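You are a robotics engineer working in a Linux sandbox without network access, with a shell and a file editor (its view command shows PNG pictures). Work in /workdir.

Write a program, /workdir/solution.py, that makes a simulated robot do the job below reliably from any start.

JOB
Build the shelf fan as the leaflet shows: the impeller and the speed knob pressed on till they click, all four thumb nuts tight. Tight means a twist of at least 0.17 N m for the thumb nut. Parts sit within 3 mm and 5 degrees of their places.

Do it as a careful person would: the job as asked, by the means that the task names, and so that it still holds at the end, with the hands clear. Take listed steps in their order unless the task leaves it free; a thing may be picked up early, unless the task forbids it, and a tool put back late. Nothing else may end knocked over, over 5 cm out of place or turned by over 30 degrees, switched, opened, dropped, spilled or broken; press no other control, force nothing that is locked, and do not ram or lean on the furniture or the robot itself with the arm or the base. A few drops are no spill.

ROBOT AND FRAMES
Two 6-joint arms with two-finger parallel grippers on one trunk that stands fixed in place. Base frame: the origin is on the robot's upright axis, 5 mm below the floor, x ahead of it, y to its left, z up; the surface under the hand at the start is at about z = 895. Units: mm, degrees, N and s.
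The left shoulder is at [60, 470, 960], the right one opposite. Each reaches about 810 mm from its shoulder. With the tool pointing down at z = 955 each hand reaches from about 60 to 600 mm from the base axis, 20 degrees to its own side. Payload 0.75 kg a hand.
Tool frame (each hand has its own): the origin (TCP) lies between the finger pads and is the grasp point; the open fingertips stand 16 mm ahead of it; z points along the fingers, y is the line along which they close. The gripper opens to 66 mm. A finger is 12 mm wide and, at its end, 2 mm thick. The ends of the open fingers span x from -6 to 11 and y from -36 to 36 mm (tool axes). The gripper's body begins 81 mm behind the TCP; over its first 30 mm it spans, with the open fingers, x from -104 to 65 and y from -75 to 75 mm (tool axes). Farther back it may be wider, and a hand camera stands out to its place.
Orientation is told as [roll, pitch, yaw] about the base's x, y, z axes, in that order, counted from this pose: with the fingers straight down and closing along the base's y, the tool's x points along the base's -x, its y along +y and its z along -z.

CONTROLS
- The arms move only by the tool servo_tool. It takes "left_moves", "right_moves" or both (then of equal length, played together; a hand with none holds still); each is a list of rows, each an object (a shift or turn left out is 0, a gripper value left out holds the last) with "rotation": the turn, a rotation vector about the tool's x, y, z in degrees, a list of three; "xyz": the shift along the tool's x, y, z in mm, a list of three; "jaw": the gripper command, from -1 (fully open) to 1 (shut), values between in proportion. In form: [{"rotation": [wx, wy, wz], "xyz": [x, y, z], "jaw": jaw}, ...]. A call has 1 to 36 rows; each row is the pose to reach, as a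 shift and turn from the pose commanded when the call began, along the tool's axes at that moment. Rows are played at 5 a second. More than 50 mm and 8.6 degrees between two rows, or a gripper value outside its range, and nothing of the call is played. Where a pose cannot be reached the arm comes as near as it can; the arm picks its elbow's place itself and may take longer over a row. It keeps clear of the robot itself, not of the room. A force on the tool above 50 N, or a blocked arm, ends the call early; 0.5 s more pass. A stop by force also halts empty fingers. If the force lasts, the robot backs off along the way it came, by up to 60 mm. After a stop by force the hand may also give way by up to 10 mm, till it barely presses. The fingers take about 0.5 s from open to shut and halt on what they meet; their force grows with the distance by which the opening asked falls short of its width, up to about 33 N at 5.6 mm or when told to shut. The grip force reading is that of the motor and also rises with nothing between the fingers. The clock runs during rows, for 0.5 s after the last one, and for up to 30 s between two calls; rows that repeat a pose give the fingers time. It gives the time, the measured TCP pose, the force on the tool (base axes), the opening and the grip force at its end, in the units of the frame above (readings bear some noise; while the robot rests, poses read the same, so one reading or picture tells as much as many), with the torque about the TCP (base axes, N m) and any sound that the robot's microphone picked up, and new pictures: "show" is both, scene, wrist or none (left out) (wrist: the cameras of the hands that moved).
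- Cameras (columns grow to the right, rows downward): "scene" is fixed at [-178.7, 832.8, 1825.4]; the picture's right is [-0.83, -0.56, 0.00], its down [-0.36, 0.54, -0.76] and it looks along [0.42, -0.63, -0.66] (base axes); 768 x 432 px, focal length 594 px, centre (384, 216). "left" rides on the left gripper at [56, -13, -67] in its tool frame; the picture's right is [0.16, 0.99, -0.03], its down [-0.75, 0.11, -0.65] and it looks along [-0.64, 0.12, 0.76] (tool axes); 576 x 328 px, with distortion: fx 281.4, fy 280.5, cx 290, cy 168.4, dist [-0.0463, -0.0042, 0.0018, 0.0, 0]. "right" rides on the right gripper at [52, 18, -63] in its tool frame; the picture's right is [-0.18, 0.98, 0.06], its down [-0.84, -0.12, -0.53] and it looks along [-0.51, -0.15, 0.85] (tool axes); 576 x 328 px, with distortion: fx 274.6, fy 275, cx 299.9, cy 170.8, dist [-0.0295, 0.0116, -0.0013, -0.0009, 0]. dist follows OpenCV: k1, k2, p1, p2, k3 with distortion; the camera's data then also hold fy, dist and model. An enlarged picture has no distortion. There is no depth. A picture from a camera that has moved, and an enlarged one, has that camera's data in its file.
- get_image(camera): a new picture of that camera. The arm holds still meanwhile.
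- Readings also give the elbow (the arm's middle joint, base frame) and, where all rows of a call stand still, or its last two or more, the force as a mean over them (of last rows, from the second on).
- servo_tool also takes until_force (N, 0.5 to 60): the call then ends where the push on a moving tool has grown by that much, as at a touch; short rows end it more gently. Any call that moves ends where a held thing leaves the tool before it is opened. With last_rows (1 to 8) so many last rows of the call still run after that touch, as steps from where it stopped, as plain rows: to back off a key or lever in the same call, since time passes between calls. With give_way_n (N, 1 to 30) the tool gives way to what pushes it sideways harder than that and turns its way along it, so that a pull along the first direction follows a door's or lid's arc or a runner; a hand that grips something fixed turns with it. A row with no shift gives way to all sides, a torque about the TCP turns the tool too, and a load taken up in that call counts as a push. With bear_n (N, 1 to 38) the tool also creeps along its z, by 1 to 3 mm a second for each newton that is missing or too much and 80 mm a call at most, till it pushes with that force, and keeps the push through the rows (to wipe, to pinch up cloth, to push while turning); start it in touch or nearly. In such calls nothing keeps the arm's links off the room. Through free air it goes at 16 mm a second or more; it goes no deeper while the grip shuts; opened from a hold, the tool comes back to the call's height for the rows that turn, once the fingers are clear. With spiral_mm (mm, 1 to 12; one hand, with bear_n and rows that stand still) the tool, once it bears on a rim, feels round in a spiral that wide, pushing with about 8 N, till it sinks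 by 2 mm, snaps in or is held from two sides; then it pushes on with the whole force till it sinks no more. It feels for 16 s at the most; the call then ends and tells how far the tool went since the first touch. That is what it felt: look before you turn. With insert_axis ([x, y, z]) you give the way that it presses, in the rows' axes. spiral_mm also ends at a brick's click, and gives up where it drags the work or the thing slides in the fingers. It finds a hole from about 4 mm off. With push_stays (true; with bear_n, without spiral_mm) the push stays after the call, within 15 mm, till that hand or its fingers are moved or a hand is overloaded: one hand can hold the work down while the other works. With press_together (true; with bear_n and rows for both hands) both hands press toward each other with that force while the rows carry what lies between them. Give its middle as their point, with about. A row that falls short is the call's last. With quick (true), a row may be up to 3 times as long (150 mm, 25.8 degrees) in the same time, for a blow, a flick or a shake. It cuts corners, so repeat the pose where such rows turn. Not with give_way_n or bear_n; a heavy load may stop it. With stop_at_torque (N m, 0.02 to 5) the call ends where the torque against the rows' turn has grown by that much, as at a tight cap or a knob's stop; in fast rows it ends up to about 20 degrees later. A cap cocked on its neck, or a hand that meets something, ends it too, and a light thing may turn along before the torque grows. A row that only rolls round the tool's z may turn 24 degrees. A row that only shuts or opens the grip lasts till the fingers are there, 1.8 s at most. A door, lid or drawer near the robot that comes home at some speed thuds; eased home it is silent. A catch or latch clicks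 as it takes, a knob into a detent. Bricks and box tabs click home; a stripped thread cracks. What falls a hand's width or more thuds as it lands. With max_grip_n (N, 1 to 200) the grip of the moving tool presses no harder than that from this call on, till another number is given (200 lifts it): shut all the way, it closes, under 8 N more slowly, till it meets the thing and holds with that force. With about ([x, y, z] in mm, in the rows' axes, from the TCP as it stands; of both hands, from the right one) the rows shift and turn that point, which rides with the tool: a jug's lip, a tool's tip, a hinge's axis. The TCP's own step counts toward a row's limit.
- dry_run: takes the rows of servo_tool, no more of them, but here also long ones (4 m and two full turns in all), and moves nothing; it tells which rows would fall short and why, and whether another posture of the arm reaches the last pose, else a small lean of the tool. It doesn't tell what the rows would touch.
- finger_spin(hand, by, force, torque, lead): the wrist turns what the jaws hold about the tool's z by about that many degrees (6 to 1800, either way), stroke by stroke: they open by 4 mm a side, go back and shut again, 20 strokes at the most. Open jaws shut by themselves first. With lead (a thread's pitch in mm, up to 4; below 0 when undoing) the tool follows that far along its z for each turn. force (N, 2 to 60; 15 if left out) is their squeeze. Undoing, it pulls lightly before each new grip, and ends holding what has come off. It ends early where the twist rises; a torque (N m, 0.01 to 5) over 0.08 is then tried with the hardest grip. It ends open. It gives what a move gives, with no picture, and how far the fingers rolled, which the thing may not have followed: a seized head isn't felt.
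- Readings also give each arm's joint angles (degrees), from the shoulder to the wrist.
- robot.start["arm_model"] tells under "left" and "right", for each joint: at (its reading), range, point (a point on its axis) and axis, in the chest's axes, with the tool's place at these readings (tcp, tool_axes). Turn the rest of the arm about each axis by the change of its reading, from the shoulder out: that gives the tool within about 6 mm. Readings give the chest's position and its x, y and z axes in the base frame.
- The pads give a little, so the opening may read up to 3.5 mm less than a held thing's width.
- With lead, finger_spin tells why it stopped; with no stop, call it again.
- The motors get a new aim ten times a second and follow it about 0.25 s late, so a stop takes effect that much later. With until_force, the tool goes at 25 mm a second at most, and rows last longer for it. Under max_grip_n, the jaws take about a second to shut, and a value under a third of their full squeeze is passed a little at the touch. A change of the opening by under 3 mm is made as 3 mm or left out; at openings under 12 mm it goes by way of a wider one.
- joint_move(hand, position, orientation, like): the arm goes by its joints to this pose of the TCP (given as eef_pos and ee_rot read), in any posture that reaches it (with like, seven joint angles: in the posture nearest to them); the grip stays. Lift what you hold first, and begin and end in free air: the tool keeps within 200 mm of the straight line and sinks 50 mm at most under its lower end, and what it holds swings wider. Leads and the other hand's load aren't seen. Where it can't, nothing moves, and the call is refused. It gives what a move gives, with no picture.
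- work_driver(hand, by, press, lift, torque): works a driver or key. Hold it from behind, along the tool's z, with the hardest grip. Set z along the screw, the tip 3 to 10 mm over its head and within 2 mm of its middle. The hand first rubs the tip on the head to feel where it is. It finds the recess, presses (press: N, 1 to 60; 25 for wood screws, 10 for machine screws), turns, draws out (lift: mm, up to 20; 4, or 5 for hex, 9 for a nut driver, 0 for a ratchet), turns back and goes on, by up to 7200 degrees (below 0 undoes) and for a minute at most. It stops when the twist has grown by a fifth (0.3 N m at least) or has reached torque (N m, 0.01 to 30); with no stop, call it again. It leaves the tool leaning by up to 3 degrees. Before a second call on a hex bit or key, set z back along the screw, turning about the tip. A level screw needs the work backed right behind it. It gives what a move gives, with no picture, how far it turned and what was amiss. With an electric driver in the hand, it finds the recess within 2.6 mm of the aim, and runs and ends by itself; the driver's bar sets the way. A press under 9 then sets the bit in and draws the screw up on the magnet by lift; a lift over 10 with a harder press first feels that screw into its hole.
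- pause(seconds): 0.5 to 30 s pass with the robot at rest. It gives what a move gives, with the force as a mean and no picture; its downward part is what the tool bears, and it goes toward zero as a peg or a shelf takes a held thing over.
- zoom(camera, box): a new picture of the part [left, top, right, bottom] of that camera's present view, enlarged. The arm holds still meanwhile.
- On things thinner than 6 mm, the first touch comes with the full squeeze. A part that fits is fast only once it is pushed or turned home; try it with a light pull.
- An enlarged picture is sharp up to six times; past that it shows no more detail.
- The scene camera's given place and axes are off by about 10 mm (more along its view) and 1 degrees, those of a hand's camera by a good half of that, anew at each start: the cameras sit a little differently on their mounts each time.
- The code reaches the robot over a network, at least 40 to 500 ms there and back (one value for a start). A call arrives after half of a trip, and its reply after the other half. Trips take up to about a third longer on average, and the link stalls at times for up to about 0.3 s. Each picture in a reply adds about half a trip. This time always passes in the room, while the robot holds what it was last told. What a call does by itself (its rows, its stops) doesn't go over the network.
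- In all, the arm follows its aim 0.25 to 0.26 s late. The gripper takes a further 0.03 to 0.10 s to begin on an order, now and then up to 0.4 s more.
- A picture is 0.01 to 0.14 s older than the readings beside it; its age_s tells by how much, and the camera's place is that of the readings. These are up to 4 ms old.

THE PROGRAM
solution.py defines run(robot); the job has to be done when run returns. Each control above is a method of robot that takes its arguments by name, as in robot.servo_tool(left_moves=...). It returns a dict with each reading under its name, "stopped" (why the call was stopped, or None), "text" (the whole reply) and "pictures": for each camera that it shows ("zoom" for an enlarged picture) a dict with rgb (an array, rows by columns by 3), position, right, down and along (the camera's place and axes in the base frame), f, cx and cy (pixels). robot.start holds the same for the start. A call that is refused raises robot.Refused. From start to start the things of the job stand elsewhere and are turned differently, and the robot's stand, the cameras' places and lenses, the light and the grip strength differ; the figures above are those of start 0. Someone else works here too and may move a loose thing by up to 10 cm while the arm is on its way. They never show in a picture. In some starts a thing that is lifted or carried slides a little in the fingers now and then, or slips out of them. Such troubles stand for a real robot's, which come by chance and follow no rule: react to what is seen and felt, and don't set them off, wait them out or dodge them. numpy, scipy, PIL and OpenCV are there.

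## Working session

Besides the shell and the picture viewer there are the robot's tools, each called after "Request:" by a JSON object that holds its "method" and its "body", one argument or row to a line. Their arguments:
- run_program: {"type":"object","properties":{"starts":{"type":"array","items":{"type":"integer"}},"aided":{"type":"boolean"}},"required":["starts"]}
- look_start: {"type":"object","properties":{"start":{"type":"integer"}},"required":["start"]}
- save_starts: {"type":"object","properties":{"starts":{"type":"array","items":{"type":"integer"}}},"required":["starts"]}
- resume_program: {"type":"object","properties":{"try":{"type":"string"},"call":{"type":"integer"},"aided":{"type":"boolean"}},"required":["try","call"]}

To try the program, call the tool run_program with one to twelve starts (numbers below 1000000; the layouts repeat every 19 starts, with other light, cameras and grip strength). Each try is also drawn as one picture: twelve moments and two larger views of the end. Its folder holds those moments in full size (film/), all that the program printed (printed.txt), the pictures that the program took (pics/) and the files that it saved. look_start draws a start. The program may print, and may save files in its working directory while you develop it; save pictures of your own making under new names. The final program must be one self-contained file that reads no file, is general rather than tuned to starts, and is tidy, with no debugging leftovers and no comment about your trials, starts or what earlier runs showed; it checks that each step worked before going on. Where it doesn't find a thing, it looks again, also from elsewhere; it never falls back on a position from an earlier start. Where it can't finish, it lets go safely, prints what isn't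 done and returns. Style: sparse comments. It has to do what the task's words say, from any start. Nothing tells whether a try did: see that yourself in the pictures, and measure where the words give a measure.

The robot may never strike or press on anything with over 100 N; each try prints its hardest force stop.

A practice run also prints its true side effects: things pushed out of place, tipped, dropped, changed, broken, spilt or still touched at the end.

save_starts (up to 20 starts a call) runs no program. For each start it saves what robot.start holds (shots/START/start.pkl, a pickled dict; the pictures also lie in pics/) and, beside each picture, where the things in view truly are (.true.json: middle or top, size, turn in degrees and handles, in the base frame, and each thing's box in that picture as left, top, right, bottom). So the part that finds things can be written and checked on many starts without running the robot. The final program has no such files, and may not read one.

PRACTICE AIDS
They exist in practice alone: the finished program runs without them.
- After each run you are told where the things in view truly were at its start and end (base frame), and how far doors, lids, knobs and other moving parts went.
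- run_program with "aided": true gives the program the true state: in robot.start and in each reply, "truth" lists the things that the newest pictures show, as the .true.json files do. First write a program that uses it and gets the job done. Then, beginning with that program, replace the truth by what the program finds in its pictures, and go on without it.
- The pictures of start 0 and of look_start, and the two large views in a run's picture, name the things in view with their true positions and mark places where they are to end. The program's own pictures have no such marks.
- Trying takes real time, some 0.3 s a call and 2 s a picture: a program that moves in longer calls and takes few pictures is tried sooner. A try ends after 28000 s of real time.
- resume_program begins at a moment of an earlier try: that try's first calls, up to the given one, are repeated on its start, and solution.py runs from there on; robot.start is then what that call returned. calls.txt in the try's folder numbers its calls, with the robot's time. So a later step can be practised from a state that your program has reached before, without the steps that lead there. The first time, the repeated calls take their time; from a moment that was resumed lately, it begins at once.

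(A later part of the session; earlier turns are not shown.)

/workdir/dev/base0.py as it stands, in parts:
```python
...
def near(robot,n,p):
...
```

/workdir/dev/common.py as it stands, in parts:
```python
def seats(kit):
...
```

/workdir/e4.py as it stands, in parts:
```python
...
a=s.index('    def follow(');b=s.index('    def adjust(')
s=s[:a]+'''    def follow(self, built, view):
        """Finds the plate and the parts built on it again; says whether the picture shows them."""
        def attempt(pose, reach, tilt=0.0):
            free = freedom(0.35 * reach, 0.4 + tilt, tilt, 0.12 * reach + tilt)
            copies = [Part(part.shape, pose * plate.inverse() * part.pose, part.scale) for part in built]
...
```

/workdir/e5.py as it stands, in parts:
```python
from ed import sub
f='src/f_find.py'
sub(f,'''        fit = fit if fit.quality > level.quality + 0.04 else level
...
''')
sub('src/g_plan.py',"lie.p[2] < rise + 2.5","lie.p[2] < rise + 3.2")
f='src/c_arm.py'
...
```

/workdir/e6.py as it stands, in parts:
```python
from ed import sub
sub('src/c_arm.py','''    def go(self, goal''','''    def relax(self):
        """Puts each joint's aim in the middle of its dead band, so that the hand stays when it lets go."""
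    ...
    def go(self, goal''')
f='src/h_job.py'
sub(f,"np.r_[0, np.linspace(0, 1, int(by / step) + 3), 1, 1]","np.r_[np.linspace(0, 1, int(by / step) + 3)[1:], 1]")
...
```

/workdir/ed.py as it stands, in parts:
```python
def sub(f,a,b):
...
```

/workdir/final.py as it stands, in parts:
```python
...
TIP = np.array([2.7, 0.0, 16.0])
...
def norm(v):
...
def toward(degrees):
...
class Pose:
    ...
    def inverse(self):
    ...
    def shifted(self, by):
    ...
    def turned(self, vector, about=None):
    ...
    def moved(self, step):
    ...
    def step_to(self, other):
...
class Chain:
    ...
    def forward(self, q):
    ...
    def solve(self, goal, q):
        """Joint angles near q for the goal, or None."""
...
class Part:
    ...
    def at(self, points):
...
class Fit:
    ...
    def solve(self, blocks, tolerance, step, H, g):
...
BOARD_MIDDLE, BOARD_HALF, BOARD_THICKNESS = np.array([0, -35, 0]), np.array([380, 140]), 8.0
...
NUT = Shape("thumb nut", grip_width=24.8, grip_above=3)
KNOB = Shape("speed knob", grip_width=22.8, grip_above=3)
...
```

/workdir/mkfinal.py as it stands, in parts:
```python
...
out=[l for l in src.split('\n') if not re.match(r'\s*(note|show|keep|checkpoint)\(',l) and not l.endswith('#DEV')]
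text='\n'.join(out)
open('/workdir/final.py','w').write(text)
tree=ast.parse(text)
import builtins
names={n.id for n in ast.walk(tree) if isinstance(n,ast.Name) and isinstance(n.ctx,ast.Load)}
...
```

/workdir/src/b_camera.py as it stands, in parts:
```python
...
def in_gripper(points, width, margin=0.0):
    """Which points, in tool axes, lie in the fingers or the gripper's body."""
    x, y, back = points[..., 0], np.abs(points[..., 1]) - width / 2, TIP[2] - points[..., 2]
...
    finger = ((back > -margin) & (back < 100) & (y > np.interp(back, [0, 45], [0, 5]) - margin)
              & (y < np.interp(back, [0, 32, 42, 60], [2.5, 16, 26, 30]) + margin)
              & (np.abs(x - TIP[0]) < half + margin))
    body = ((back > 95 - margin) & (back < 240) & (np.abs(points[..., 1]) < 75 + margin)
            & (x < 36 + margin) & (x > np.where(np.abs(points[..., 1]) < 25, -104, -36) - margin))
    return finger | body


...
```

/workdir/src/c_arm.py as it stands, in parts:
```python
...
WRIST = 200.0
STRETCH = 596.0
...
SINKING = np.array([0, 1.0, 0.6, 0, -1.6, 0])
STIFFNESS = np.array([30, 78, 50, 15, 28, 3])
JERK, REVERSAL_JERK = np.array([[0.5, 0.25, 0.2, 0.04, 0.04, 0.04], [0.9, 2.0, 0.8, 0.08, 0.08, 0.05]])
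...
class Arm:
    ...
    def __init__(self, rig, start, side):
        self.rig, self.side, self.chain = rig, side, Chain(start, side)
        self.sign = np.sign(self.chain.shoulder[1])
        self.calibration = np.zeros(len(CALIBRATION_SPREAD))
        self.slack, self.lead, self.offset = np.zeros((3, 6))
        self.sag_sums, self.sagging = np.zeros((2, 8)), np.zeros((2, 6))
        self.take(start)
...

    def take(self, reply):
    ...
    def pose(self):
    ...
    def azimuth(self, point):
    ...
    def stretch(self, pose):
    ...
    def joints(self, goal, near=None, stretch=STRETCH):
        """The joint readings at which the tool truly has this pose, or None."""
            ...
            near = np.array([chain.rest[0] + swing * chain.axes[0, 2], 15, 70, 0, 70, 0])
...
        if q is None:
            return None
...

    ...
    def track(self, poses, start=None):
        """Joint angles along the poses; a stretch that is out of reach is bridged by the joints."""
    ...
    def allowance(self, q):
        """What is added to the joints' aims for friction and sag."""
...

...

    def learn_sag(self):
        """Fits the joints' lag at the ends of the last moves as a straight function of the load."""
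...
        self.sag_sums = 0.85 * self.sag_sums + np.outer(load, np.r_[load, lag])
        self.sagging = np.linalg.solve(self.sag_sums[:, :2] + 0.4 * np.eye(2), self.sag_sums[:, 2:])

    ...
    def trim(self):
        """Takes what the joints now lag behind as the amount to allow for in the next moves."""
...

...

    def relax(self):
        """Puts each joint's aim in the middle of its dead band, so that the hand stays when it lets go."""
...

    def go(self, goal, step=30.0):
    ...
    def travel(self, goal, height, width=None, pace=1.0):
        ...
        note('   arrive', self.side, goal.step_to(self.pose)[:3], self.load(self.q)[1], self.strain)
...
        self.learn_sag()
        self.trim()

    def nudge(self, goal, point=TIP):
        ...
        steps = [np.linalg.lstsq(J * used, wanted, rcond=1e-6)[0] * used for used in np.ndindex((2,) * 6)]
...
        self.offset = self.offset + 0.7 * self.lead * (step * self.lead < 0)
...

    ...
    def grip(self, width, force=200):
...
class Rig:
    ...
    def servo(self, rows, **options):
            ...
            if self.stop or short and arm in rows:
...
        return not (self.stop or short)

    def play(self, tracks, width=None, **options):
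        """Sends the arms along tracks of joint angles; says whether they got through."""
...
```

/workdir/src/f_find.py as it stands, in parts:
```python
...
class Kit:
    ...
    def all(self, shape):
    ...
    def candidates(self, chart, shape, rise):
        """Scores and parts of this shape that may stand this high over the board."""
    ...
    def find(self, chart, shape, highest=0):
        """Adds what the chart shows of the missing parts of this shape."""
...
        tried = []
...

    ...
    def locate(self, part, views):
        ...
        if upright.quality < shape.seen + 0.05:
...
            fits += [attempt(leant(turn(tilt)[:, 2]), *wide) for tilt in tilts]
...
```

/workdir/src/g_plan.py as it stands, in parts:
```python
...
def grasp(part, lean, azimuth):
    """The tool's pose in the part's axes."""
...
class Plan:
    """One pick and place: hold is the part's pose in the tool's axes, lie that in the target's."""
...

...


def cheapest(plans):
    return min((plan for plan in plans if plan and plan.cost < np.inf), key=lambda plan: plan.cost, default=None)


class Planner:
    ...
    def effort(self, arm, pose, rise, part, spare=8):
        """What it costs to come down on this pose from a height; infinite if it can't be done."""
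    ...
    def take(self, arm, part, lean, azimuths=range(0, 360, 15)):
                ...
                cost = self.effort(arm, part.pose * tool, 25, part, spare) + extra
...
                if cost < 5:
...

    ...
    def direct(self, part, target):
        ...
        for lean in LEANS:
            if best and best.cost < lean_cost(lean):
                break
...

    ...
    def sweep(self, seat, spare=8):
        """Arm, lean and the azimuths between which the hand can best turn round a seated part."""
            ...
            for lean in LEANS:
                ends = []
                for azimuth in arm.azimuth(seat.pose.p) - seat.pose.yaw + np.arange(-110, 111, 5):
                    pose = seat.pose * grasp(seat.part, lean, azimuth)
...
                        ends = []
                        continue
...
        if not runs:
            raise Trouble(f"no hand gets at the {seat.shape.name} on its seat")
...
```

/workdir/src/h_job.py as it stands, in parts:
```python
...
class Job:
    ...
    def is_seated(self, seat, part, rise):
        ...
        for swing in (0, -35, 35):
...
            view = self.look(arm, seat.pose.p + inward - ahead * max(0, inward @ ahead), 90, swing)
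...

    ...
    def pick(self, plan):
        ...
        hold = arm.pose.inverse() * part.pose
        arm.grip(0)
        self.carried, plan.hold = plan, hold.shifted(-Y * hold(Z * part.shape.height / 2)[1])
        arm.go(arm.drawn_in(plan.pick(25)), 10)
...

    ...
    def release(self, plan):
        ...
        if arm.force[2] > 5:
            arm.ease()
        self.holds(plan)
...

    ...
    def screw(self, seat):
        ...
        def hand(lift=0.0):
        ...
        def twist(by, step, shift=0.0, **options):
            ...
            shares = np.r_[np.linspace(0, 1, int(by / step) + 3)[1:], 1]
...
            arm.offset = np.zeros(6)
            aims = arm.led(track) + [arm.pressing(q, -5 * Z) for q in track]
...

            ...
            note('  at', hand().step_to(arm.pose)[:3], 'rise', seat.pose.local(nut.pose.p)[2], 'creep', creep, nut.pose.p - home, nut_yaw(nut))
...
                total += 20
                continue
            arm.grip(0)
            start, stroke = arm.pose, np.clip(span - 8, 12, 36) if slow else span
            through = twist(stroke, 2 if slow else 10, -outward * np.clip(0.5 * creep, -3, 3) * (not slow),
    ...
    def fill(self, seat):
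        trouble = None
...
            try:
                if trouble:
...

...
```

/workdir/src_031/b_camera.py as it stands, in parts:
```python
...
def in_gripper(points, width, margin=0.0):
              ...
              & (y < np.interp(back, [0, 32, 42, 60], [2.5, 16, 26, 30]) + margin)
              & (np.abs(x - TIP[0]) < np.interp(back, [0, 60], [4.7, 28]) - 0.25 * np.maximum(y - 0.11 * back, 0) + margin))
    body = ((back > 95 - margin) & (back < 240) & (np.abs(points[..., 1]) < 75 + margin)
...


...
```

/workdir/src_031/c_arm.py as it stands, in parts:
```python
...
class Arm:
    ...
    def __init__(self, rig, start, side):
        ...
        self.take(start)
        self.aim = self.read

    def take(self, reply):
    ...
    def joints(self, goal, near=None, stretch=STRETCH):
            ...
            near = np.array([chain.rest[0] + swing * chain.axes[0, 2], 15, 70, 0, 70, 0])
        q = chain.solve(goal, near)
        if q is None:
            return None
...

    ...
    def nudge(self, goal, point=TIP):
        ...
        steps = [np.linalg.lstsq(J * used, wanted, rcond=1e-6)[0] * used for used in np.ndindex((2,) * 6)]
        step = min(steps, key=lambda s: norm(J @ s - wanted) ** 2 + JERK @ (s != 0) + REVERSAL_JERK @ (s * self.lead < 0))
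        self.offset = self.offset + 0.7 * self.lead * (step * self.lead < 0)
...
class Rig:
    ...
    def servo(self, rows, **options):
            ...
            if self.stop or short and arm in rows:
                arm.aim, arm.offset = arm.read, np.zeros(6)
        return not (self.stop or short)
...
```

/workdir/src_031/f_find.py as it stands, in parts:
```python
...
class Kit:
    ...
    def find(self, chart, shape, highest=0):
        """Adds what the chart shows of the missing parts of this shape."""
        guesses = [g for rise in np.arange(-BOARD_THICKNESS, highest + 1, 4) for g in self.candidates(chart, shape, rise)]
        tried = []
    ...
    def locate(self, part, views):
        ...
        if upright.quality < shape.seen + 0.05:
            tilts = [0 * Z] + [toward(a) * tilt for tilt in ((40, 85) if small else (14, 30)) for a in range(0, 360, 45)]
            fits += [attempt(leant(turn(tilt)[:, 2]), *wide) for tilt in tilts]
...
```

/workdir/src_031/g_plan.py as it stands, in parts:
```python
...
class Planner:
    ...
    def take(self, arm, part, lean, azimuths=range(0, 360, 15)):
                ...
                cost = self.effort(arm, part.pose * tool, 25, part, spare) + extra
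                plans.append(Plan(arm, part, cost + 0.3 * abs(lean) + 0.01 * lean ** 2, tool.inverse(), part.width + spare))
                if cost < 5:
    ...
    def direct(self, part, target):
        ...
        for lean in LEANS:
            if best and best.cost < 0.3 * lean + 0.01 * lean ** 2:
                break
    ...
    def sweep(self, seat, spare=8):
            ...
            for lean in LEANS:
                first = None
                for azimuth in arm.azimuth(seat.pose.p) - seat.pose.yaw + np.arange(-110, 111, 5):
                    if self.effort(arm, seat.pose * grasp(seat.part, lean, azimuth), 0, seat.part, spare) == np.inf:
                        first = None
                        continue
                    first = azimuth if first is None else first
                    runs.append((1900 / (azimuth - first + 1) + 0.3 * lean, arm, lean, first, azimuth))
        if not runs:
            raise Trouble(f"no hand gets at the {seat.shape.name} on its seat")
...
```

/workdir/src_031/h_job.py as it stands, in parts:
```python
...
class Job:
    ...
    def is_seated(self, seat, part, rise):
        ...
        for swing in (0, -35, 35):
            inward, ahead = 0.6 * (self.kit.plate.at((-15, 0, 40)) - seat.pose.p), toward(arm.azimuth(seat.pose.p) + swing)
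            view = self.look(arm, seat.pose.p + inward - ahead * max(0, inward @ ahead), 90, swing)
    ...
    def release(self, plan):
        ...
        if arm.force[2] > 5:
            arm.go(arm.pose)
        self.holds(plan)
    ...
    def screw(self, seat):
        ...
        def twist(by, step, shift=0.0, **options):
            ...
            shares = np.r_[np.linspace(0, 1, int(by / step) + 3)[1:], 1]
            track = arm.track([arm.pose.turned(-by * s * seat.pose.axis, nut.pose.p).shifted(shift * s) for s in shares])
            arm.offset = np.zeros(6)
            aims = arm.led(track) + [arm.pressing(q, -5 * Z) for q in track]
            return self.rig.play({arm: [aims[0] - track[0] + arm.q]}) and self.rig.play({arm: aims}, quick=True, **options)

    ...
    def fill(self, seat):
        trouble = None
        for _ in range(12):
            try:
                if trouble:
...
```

```bash
cd /workdir && rm -rf src_031 && cp -r src src_031 && python - <<'E'
from ed import sub
c,h,g,f,b='src/c_arm.py','src/h_job.py','src/g_plan.py','src/f_find.py','src/b_camera.py'
sub(c,"STRETCH = 596.0\n","STRETCH = 596.0\nSTRAIGHT_ELBOW = 11.0\n")
sub(c,"        self.aim = self.read\n","        self.aim, self.doubt = self.read, 0.0\n")
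sub(c,'''    def learn_sag(self):
        """Fits the joints' lag at the ends of the last moves as a straight function of the load."""
        load = self.load(self.q)
        lag = load @ self.sagging + np.clip(self.strain, -1, 1) * (SINKING != 0)
''','''    def learn_aim(self):
        """Corrects the record of the commanded pose, which a stop leaves in doubt, by where the arm has got to."""
        implied = self.chain.forward(self.q + self.allowance(self.q))
        self.aim, self.doubt = self.aim.moved(self.doubt * self.aim.step_to(implied)), max(0.25, 0.55 * self.doubt)

    def learn_sag(self):
        """Fits the joints' lag at the ends of the last moves as a straight function of the load."""
        load, strain = self.load(self.q), self.strain * (SINKING != 0)
        trust = np.clip((self.q[2] - STRAIGHT_ELBOW) / 60, 0, 1)
        lag = load @ self.sagging + trust * strain / max(1, np.abs(strain).max())
''')
sub(c,"        self.learn_sag()\n        self.trim()","        self.learn_aim()\n        self.learn_sag()\n        self.trim()")
sub(c,"arm.aim, arm.offset = arm.read, np.zeros(6)","arm.aim, arm.offset, arm.doubt = arm.read, np.zeros(6), 0.7")
sub(c,"        q = chain.solve(goal, near)\n","        q = chain.solve(goal, np.r_[near[:2], max(near[2], STRAIGHT_ELBOW + 12), near[3:]])\n")
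sub(c,'''    def relax(self):''','''    def ease(self):
        """Takes back whatever push the hand exerts."""
        self.rig.play({self: 2 * [self.q + self.allowance(self.q)]})

    def relax(self):''')
s=open(h).read();assert s.count("arm.go(arm.pose)")==3;open(h,'w').write(s.replace("arm.go(arm.pose)","arm.ease()"))
sub(g,'''                    if self.effort(arm, seat.pose * grasp(seat.part, lean, azimuth), 0, seat.part, spare) == np.inf:
                        first = None
                        continue
                    first = azimuth if first is None else first
                    runs.append((1900 / (azimuth - first + 1) + 0.3 * lean, arm, lean, first, azimuth))
''','''                    pose = seat.pose * grasp(seat.part, lean, azimuth)
                    if self.effort(arm, pose, 0, seat.part, spare) == np.inf:
                        ends = []
                        continue
                    strained = max(0, arm.stretch(pose) - STRETCH + 11)
                    ends.append((azimuth, 0.25 * strained))
                    runs += [(1900 / (azimuth - low + 1) + 0.3 * lean + 0.6 * strained + cost, arm, lean, low, azimuth)
                             for low, cost in ends[:4]]
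''')
sub(g,"                first = None\n                for azimuth","                ends = []\n                for azimuth")
sub(h,'''            arm.grip(0)
            start, stroke =''','''            if norm(arm.pose(TIP) - hand()(TIP)) > 4.5:
                total += 20
                continue
            arm.grip(0)
            start, stroke =''')
sub(h,"for _ in range(12):\n            try:","for _ in range(15):\n            try:")
# long lines
sub(b,'''    finger = ((back''','''    half = np.interp(back, [0, 60], [4.7, 28]) - 0.25 * np.maximum(y - 0.11 * back, 0)
    finger = ((back''')
sub(b,"< np.interp(back, [0, 60], [4.7, 28]) - 0.25 * np.maximum(y - 0.11 * back, 0) + margin))","< half + margin))")
sub(c,"        step = min(steps, key=lambda s: norm(J @ s - wanted) ** 2 + JERK @ (s != 0) + REVERSAL_JERK @ (s * self.lead < 0))",
"        costs = [norm(J @ s - wanted) ** 2 + JERK @ (s != 0) + REVERSAL_JERK @ (s * self.lead < 0) for s in steps]\n        step = steps[np.argmin(costs)]")
sub(f,"        guesses = [g for rise in np.arange(-BOARD_THICKNESS, highest + 1, 4) for g in self.candidates(chart, shape, rise)]",
"        rises = np.arange(-BOARD_THICKNESS, highest + 1, 4)\n        guesses = [guess for rise in rises for guess in self.candidates(chart, shape, rise)]")
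sub(f,"            tilts = [0 * Z] + [toward(a) * tilt for tilt in ((40, 85) if small else (14, 30)) for a in range(0, 360, 45)]",
"            slants = (40, 85) if small else (14, 30)\n            tilts = [0 * Z] + [toward(a) * slant for slant in slants for a in range(0, 360, 45)]")
sub(g,"                plans.append(Plan(arm, part, cost + 0.3 * abs(lean) + 0.01 * lean ** 2, tool.inverse(), part.width + spare))",
"                plans.append(Plan(arm, part, cost + lean_cost(lean), tool.inverse(), part.width + spare))")
sub(g,"best.cost < 0.3 * lean + 0.01 * lean ** 2:","best.cost < lean_cost(lean):")
sub(g,"def cheapest(plans):","def lean_cost(lean):\n    return 0.3 * abs(lean) + 0.01 * lean ** 2\n\n\ndef cheapest(plans):")
sub(h,"            inward, ahead = 0.6 * (self.kit.plate.at((-15, 0, 40)) - seat.pose.p), toward(arm.azimuth(seat.pose.p) + swing)",
"            inward = 0.6 * (self.kit.plate.at((-15, 0, 40)) - seat.pose.p)\n            ahead = toward(arm.azimuth(seat.pose.p) + swing)")
sub(h,"            track = arm.track([arm.pose.turned(-by * s * seat.pose.axis, nut.pose.p).shifted(shift * s) for s in shares])",
"            track = arm.track([arm.pose.turned(-by * share * seat.pose.axis, nut.pose.p).shifted(shift * share)\n                               for share in shares])")
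sub(h,"            return self.rig.play({arm: [aims[0] - track[0] + arm.q]}) and self.rig.play({arm: aims}, quick=True, **options)",
"            braced = self.rig.play({arm: [aims[0] - track[0] + arm.q]})\n            return braced and self.rig.play({arm: aims}, quick=True, **options)")
E
python mkfinal.py; cat > t_sw2.py <<'E'
exec(open('env.py').read())
import re
for d in sorted(glob.glob('runs/031_*'))+['runs/030_start100','runs/030_start123']:
    job=load(sorted(glob.glob(d+'/job_*.pkl'),key=lambda f:int(re.findall(r'\d+',f)[-1]))[7]);out=[]
    old=[''.join(l.split()[3][0]+l.split()[4]+'/'+l.split()[5][:-2]) for l in open(d+'/notes.txt') if ' screw ' in l]
    for seat,nut in zip(job.seats[7:],job.kit.all(NUT)+job.kit.all(KNOB)):
        seat.part=nut;nut.pose=seat.pose;a,l,lo,hi=job.planner.sweep(seat,13 if seat.shape is NUT else 8)
        out.append('%s%d/%d(%d,%d)'%(a.side[0],l,round(hi-lo),*[a.stretch(seat.pose*grasp(nut,l,x)) for x in (hi,lo)]))
    print(d[-3:],*out,' old',*old[:4],flush=True)
E
time python t_sw2.py; cat t_find.py | head -30
```

```text
unused globals set()
unused attrs set()
UNDEFINED in fill {'error'}
UNDEFINED in build {'trouble'}
UNDEFINED in run {'trouble'}
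2012 lines; longest 120 ; over 120: 0
127 r43/110(583,583) r46/70(582,582) r0/220(583,583) r37/130(585,585) r12/150(584,584)  old r37/110
128 l49/40(591,591) l49/100(586,586) l49/100(581,581) l22/120(582,582) r43/70(584,568)  old l49/40 l43/100 l40/100 l12/140
129 l49/65(584,592) r43/90(582,583) l37/110(583,583) r22/130(583,583) r17/130(583,584)  old l49/70 r43/100 l34/120 r17/150
130 r46/90(581,581) r30/120(580,580) r22/120(585,585) r0/220(553,553) r0/220(551,551)  old r46/100 r22/140 r12/140 r6/150
131 l49/90(580,580) r46/100(582,582) l26/125(579,586) r22/125(581,586) r17/140(585,585)  old l49/100 l43/100 r43/100 r40/100
132 l49/75(582,591) r49/80(582,582) l30/110(585,585) r37/120(582,582) r30/120(582,582)  old l49/80 r43/80 l30/120 r30/120
137 l12/135(583,586) l37/100(582,582) l0/220(531,531) l17/140(584,584) r0/220(590,590)  old l6/160 l37/110 l0/220 l6/140
138 l49/65(581,590) r49/75(580,589) l34/110(581,581) r34/110(584,584) r26/105(581,587)  old l49/70 r49/80 l37/130 r34/120
139 l34/100(584,584) l12/140(584,584) l0/220(592,592) l0/220(522,522) r34/90(583,583)  old l34/110 l37/110 l12/140 l12/160
140 r40/100(584,584) r22/140(584,584) r17/140(585,585) r0/220(532,532) r0/220(528,528)  old r40/110 r0/220 r0/220 r0/220
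141 r34/100(583,583) l43/80(584,584) r0/220(580,580) r34/120(584,584) r0/220(583,583)  old r34/110 l43/90 r0/220 l22/120
145 l34/100(584,584) l12/150(584,584) l12/130(585,585) l0/220(529,529) r22/120(581,581)  old l34/110 l0/220 l6/150 l0/220
100 l49/65(580,588) r49/75(580,590) l37/120(584,584) r34/110(585,585) r30/110(581,581)  old l49/70 l46/80 r49/70 l37/130
123 r46/100(584,584) l49/55(580,587) r17/135(582,586) r37/100(584,584) r22/140(585,585)  old r43/100 r49/70 r6/150 r34/110
exec(open('env.py').read())
_l=Kit.locate
def loc(k,p,v):
    f=_l(k,p,v);p.q=(f.quality,f.evidence);return f
Kit.locate=loc
for f in sys.argv[1:]:
    D=load(f);t=time.time();c=Chart(D['views']);kit=Kit(c);t1=time.time()
    for s in Kit.CONTENTS:kit.find(c,s)
    tp=[t for t in D['T'] if t['name']=='wall plate'][0];M=kit.plate.pose*Pose(tp['centre'][:2]+tp['foot_top_z'][:1],turn(Z*tp['yaw'])).inverse()
    out=[]
    for p in kit.parts[1:]:
        e=min(norm(M(t['centre'])-p.middle) for t in D['T'] if t['name'].endswith(p.shape.name));(e>3.5 or p.pose.tilt>3 or p.q[0]<.45) and out.append('%s %.2f/%d%s'%(p.shape.name[-3:],*p.q,(' ERR%.0f'%e if e>3.5 else '')+(' T%.0f'%p.pose.tilt if p.pose.tilt>3 else '')))
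    print(f[3:-4],'%.3f %.0f+%.0fs'%(kit.scale*210/tp['size'][0],t1-t,time.time()-t1),', '.join(out),'MISSING',[s.name for s in Kit.CONTENTS if kit.missing(s)])
real	1m21.220s
user	1m20.768s
sys	0m0.141s
```

```bash
cd /workdir && python mkfinal.py && cp final.py solution.py && wc -l solution.py && python -c "import ast;ast.parse(open('solution.py').read())" && sed -n 1,140p solution.py
```

```text
unused globals set()
unused attrs set()
UNDEFINED in fill {'error'}
UNDEFINED in build {'trouble'}
UNDEFINED in run {'trouble'}
2012 lines; longest 120 ; over 120: 0
2011 solution.py
"""Builds the shelf fan: spacers, frame, impeller, guard, thumb nuts, speed knob."""
from itertools import product

import cv2
import numpy as np
from scipy.linalg import block_diag
from scipy.ndimage import gaussian_filter1d, maximum_filter
from scipy.spatial.transform import Rotation

X, Y, Z = np.eye(3)
DOWN = np.diag([-1.0, 1.0, -1.0])
JOINTS = [0, 1, 3, 4, 5, 6]
OPENING = 66.0
TIP = np.array([2.7, 0.0, 16.0])


class Trouble(Exception):
    """A step did not work out."""


class Missing(Trouble):
    """A part is nowhere to be seen."""


# ---------------------------------------------------------------- geometry

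def norm(v):
    return np.linalg.norm(v, axis=-1)


def unit(v):
    return v / np.maximum(norm(v), 1e-12)[..., None]


def turn(vector):
    return Rotation.from_rotvec(vector, degrees=True).as_matrix()


def turn_vector(matrix):
    return Rotation.from_matrix(matrix).as_rotvec(degrees=True)


def turn_between(a, b):
    return turn(unit(np.cross(a, b)) * angle(a, b))


def angle(a, b):
    return np.degrees(np.arctan2(norm(np.cross(a, b)), np.sum(a * b, axis=-1)))


def heading(v):
    return np.degrees(np.arctan2(v[1], v[0]))


def toward(degrees):
    a = np.radians(degrees)
    return np.stack([np.cos(a), np.sin(a), 0 * a], -1)


def wrap(degrees, period=360.0):
    return (degrees + period / 2) % period - period / 2


def skew(v):
    return np.cross(np.eye(3), v[..., None, :])


class Pose:
    def __init__(self, p=(0, 0, 0), R=np.eye(3)):
        self.p, self.R = np.array(p, float), np.array(R, float)

    def __mul__(self, other):
        return Pose(self(other.p), self.R @ other.R)

    def __call__(self, points):
        return np.asarray(points, float) @ self.R.T + self.p

    def local(self, points):
        return (np.asarray(points, float) - self.p) @ self.R

    def inverse(self):
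        return Pose(-self.p @ self.R, self.R.T)

    def shifted(self, by):
        return Pose(self.p + by, self.R)

    def turned(self, vector, about=None):
        about = self.p if about is None else about
        R = turn(vector)
        return Pose(about + R @ (self.p - about), R @ self.R)

    def moved(self, step):
        return self.turned(step[3:6]).shifted(step[:3])

    def step_to(self, other):
        return np.r_[other.p - self.p, turn_vector(other.R @ self.R.T)]

    @property
    def axis(self):
        return self.R[:, 2]

    @property
    def tilt(self):
        return angle(self.axis, Z)

    @property
    def yaw(self):
        return heading(self.R[:, 0])


def leaning(lean, azimuth, roll=0.0):
    """Tool axes with the fingers leaning out towards the azimuth."""
    return turn(Z * azimuth) @ turn(X * roll) @ turn(-Y * lean) @ DOWN


class Chain:
    """Forward and inverse kinematics of one arm."""

    def __init__(self, start, side):
        model = start["arm_model"][side]
        chest = Pose(start["chest position"], np.array(start["chest axes"]).T)
        self.rest = np.array(model["at"])[JOINTS]
        self.low, self.high = np.array(model["range"])[JOINTS].T
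        self.points = chest(np.array(model["point"])[JOINTS])
        self.axes = unit(np.array(model["axis"])[JOINTS] @ chest.R.T)
        self.cross = skew(self.axes)
        axes = Rotation.from_matrix(chest.R @ np.array(model["tool_axes"]).T)
        self.tool = Pose(chest(model["tcp"]), axes.as_matrix())
        self.shoulder = self.points[1]

    def links(self, q):
        a = np.radians(q - self.rest)[:, None, None]
        turns = np.eye(3) + np.sin(a) * self.cross + (1 - np.cos(a)) * (self.cross @ self.cross)
        R, t, points, axes = np.eye(3), np.zeros(3), [], []
        for point, axis, Q in zip(self.points, self.axes, turns):
            points.append(R @ point + t)
            axes.append(R @ axis)
            t, R = t + R @ (point - Q @ point), R @ Q
        return Pose(t, R) * self.tool, np.array(points), np.array(axes)
```

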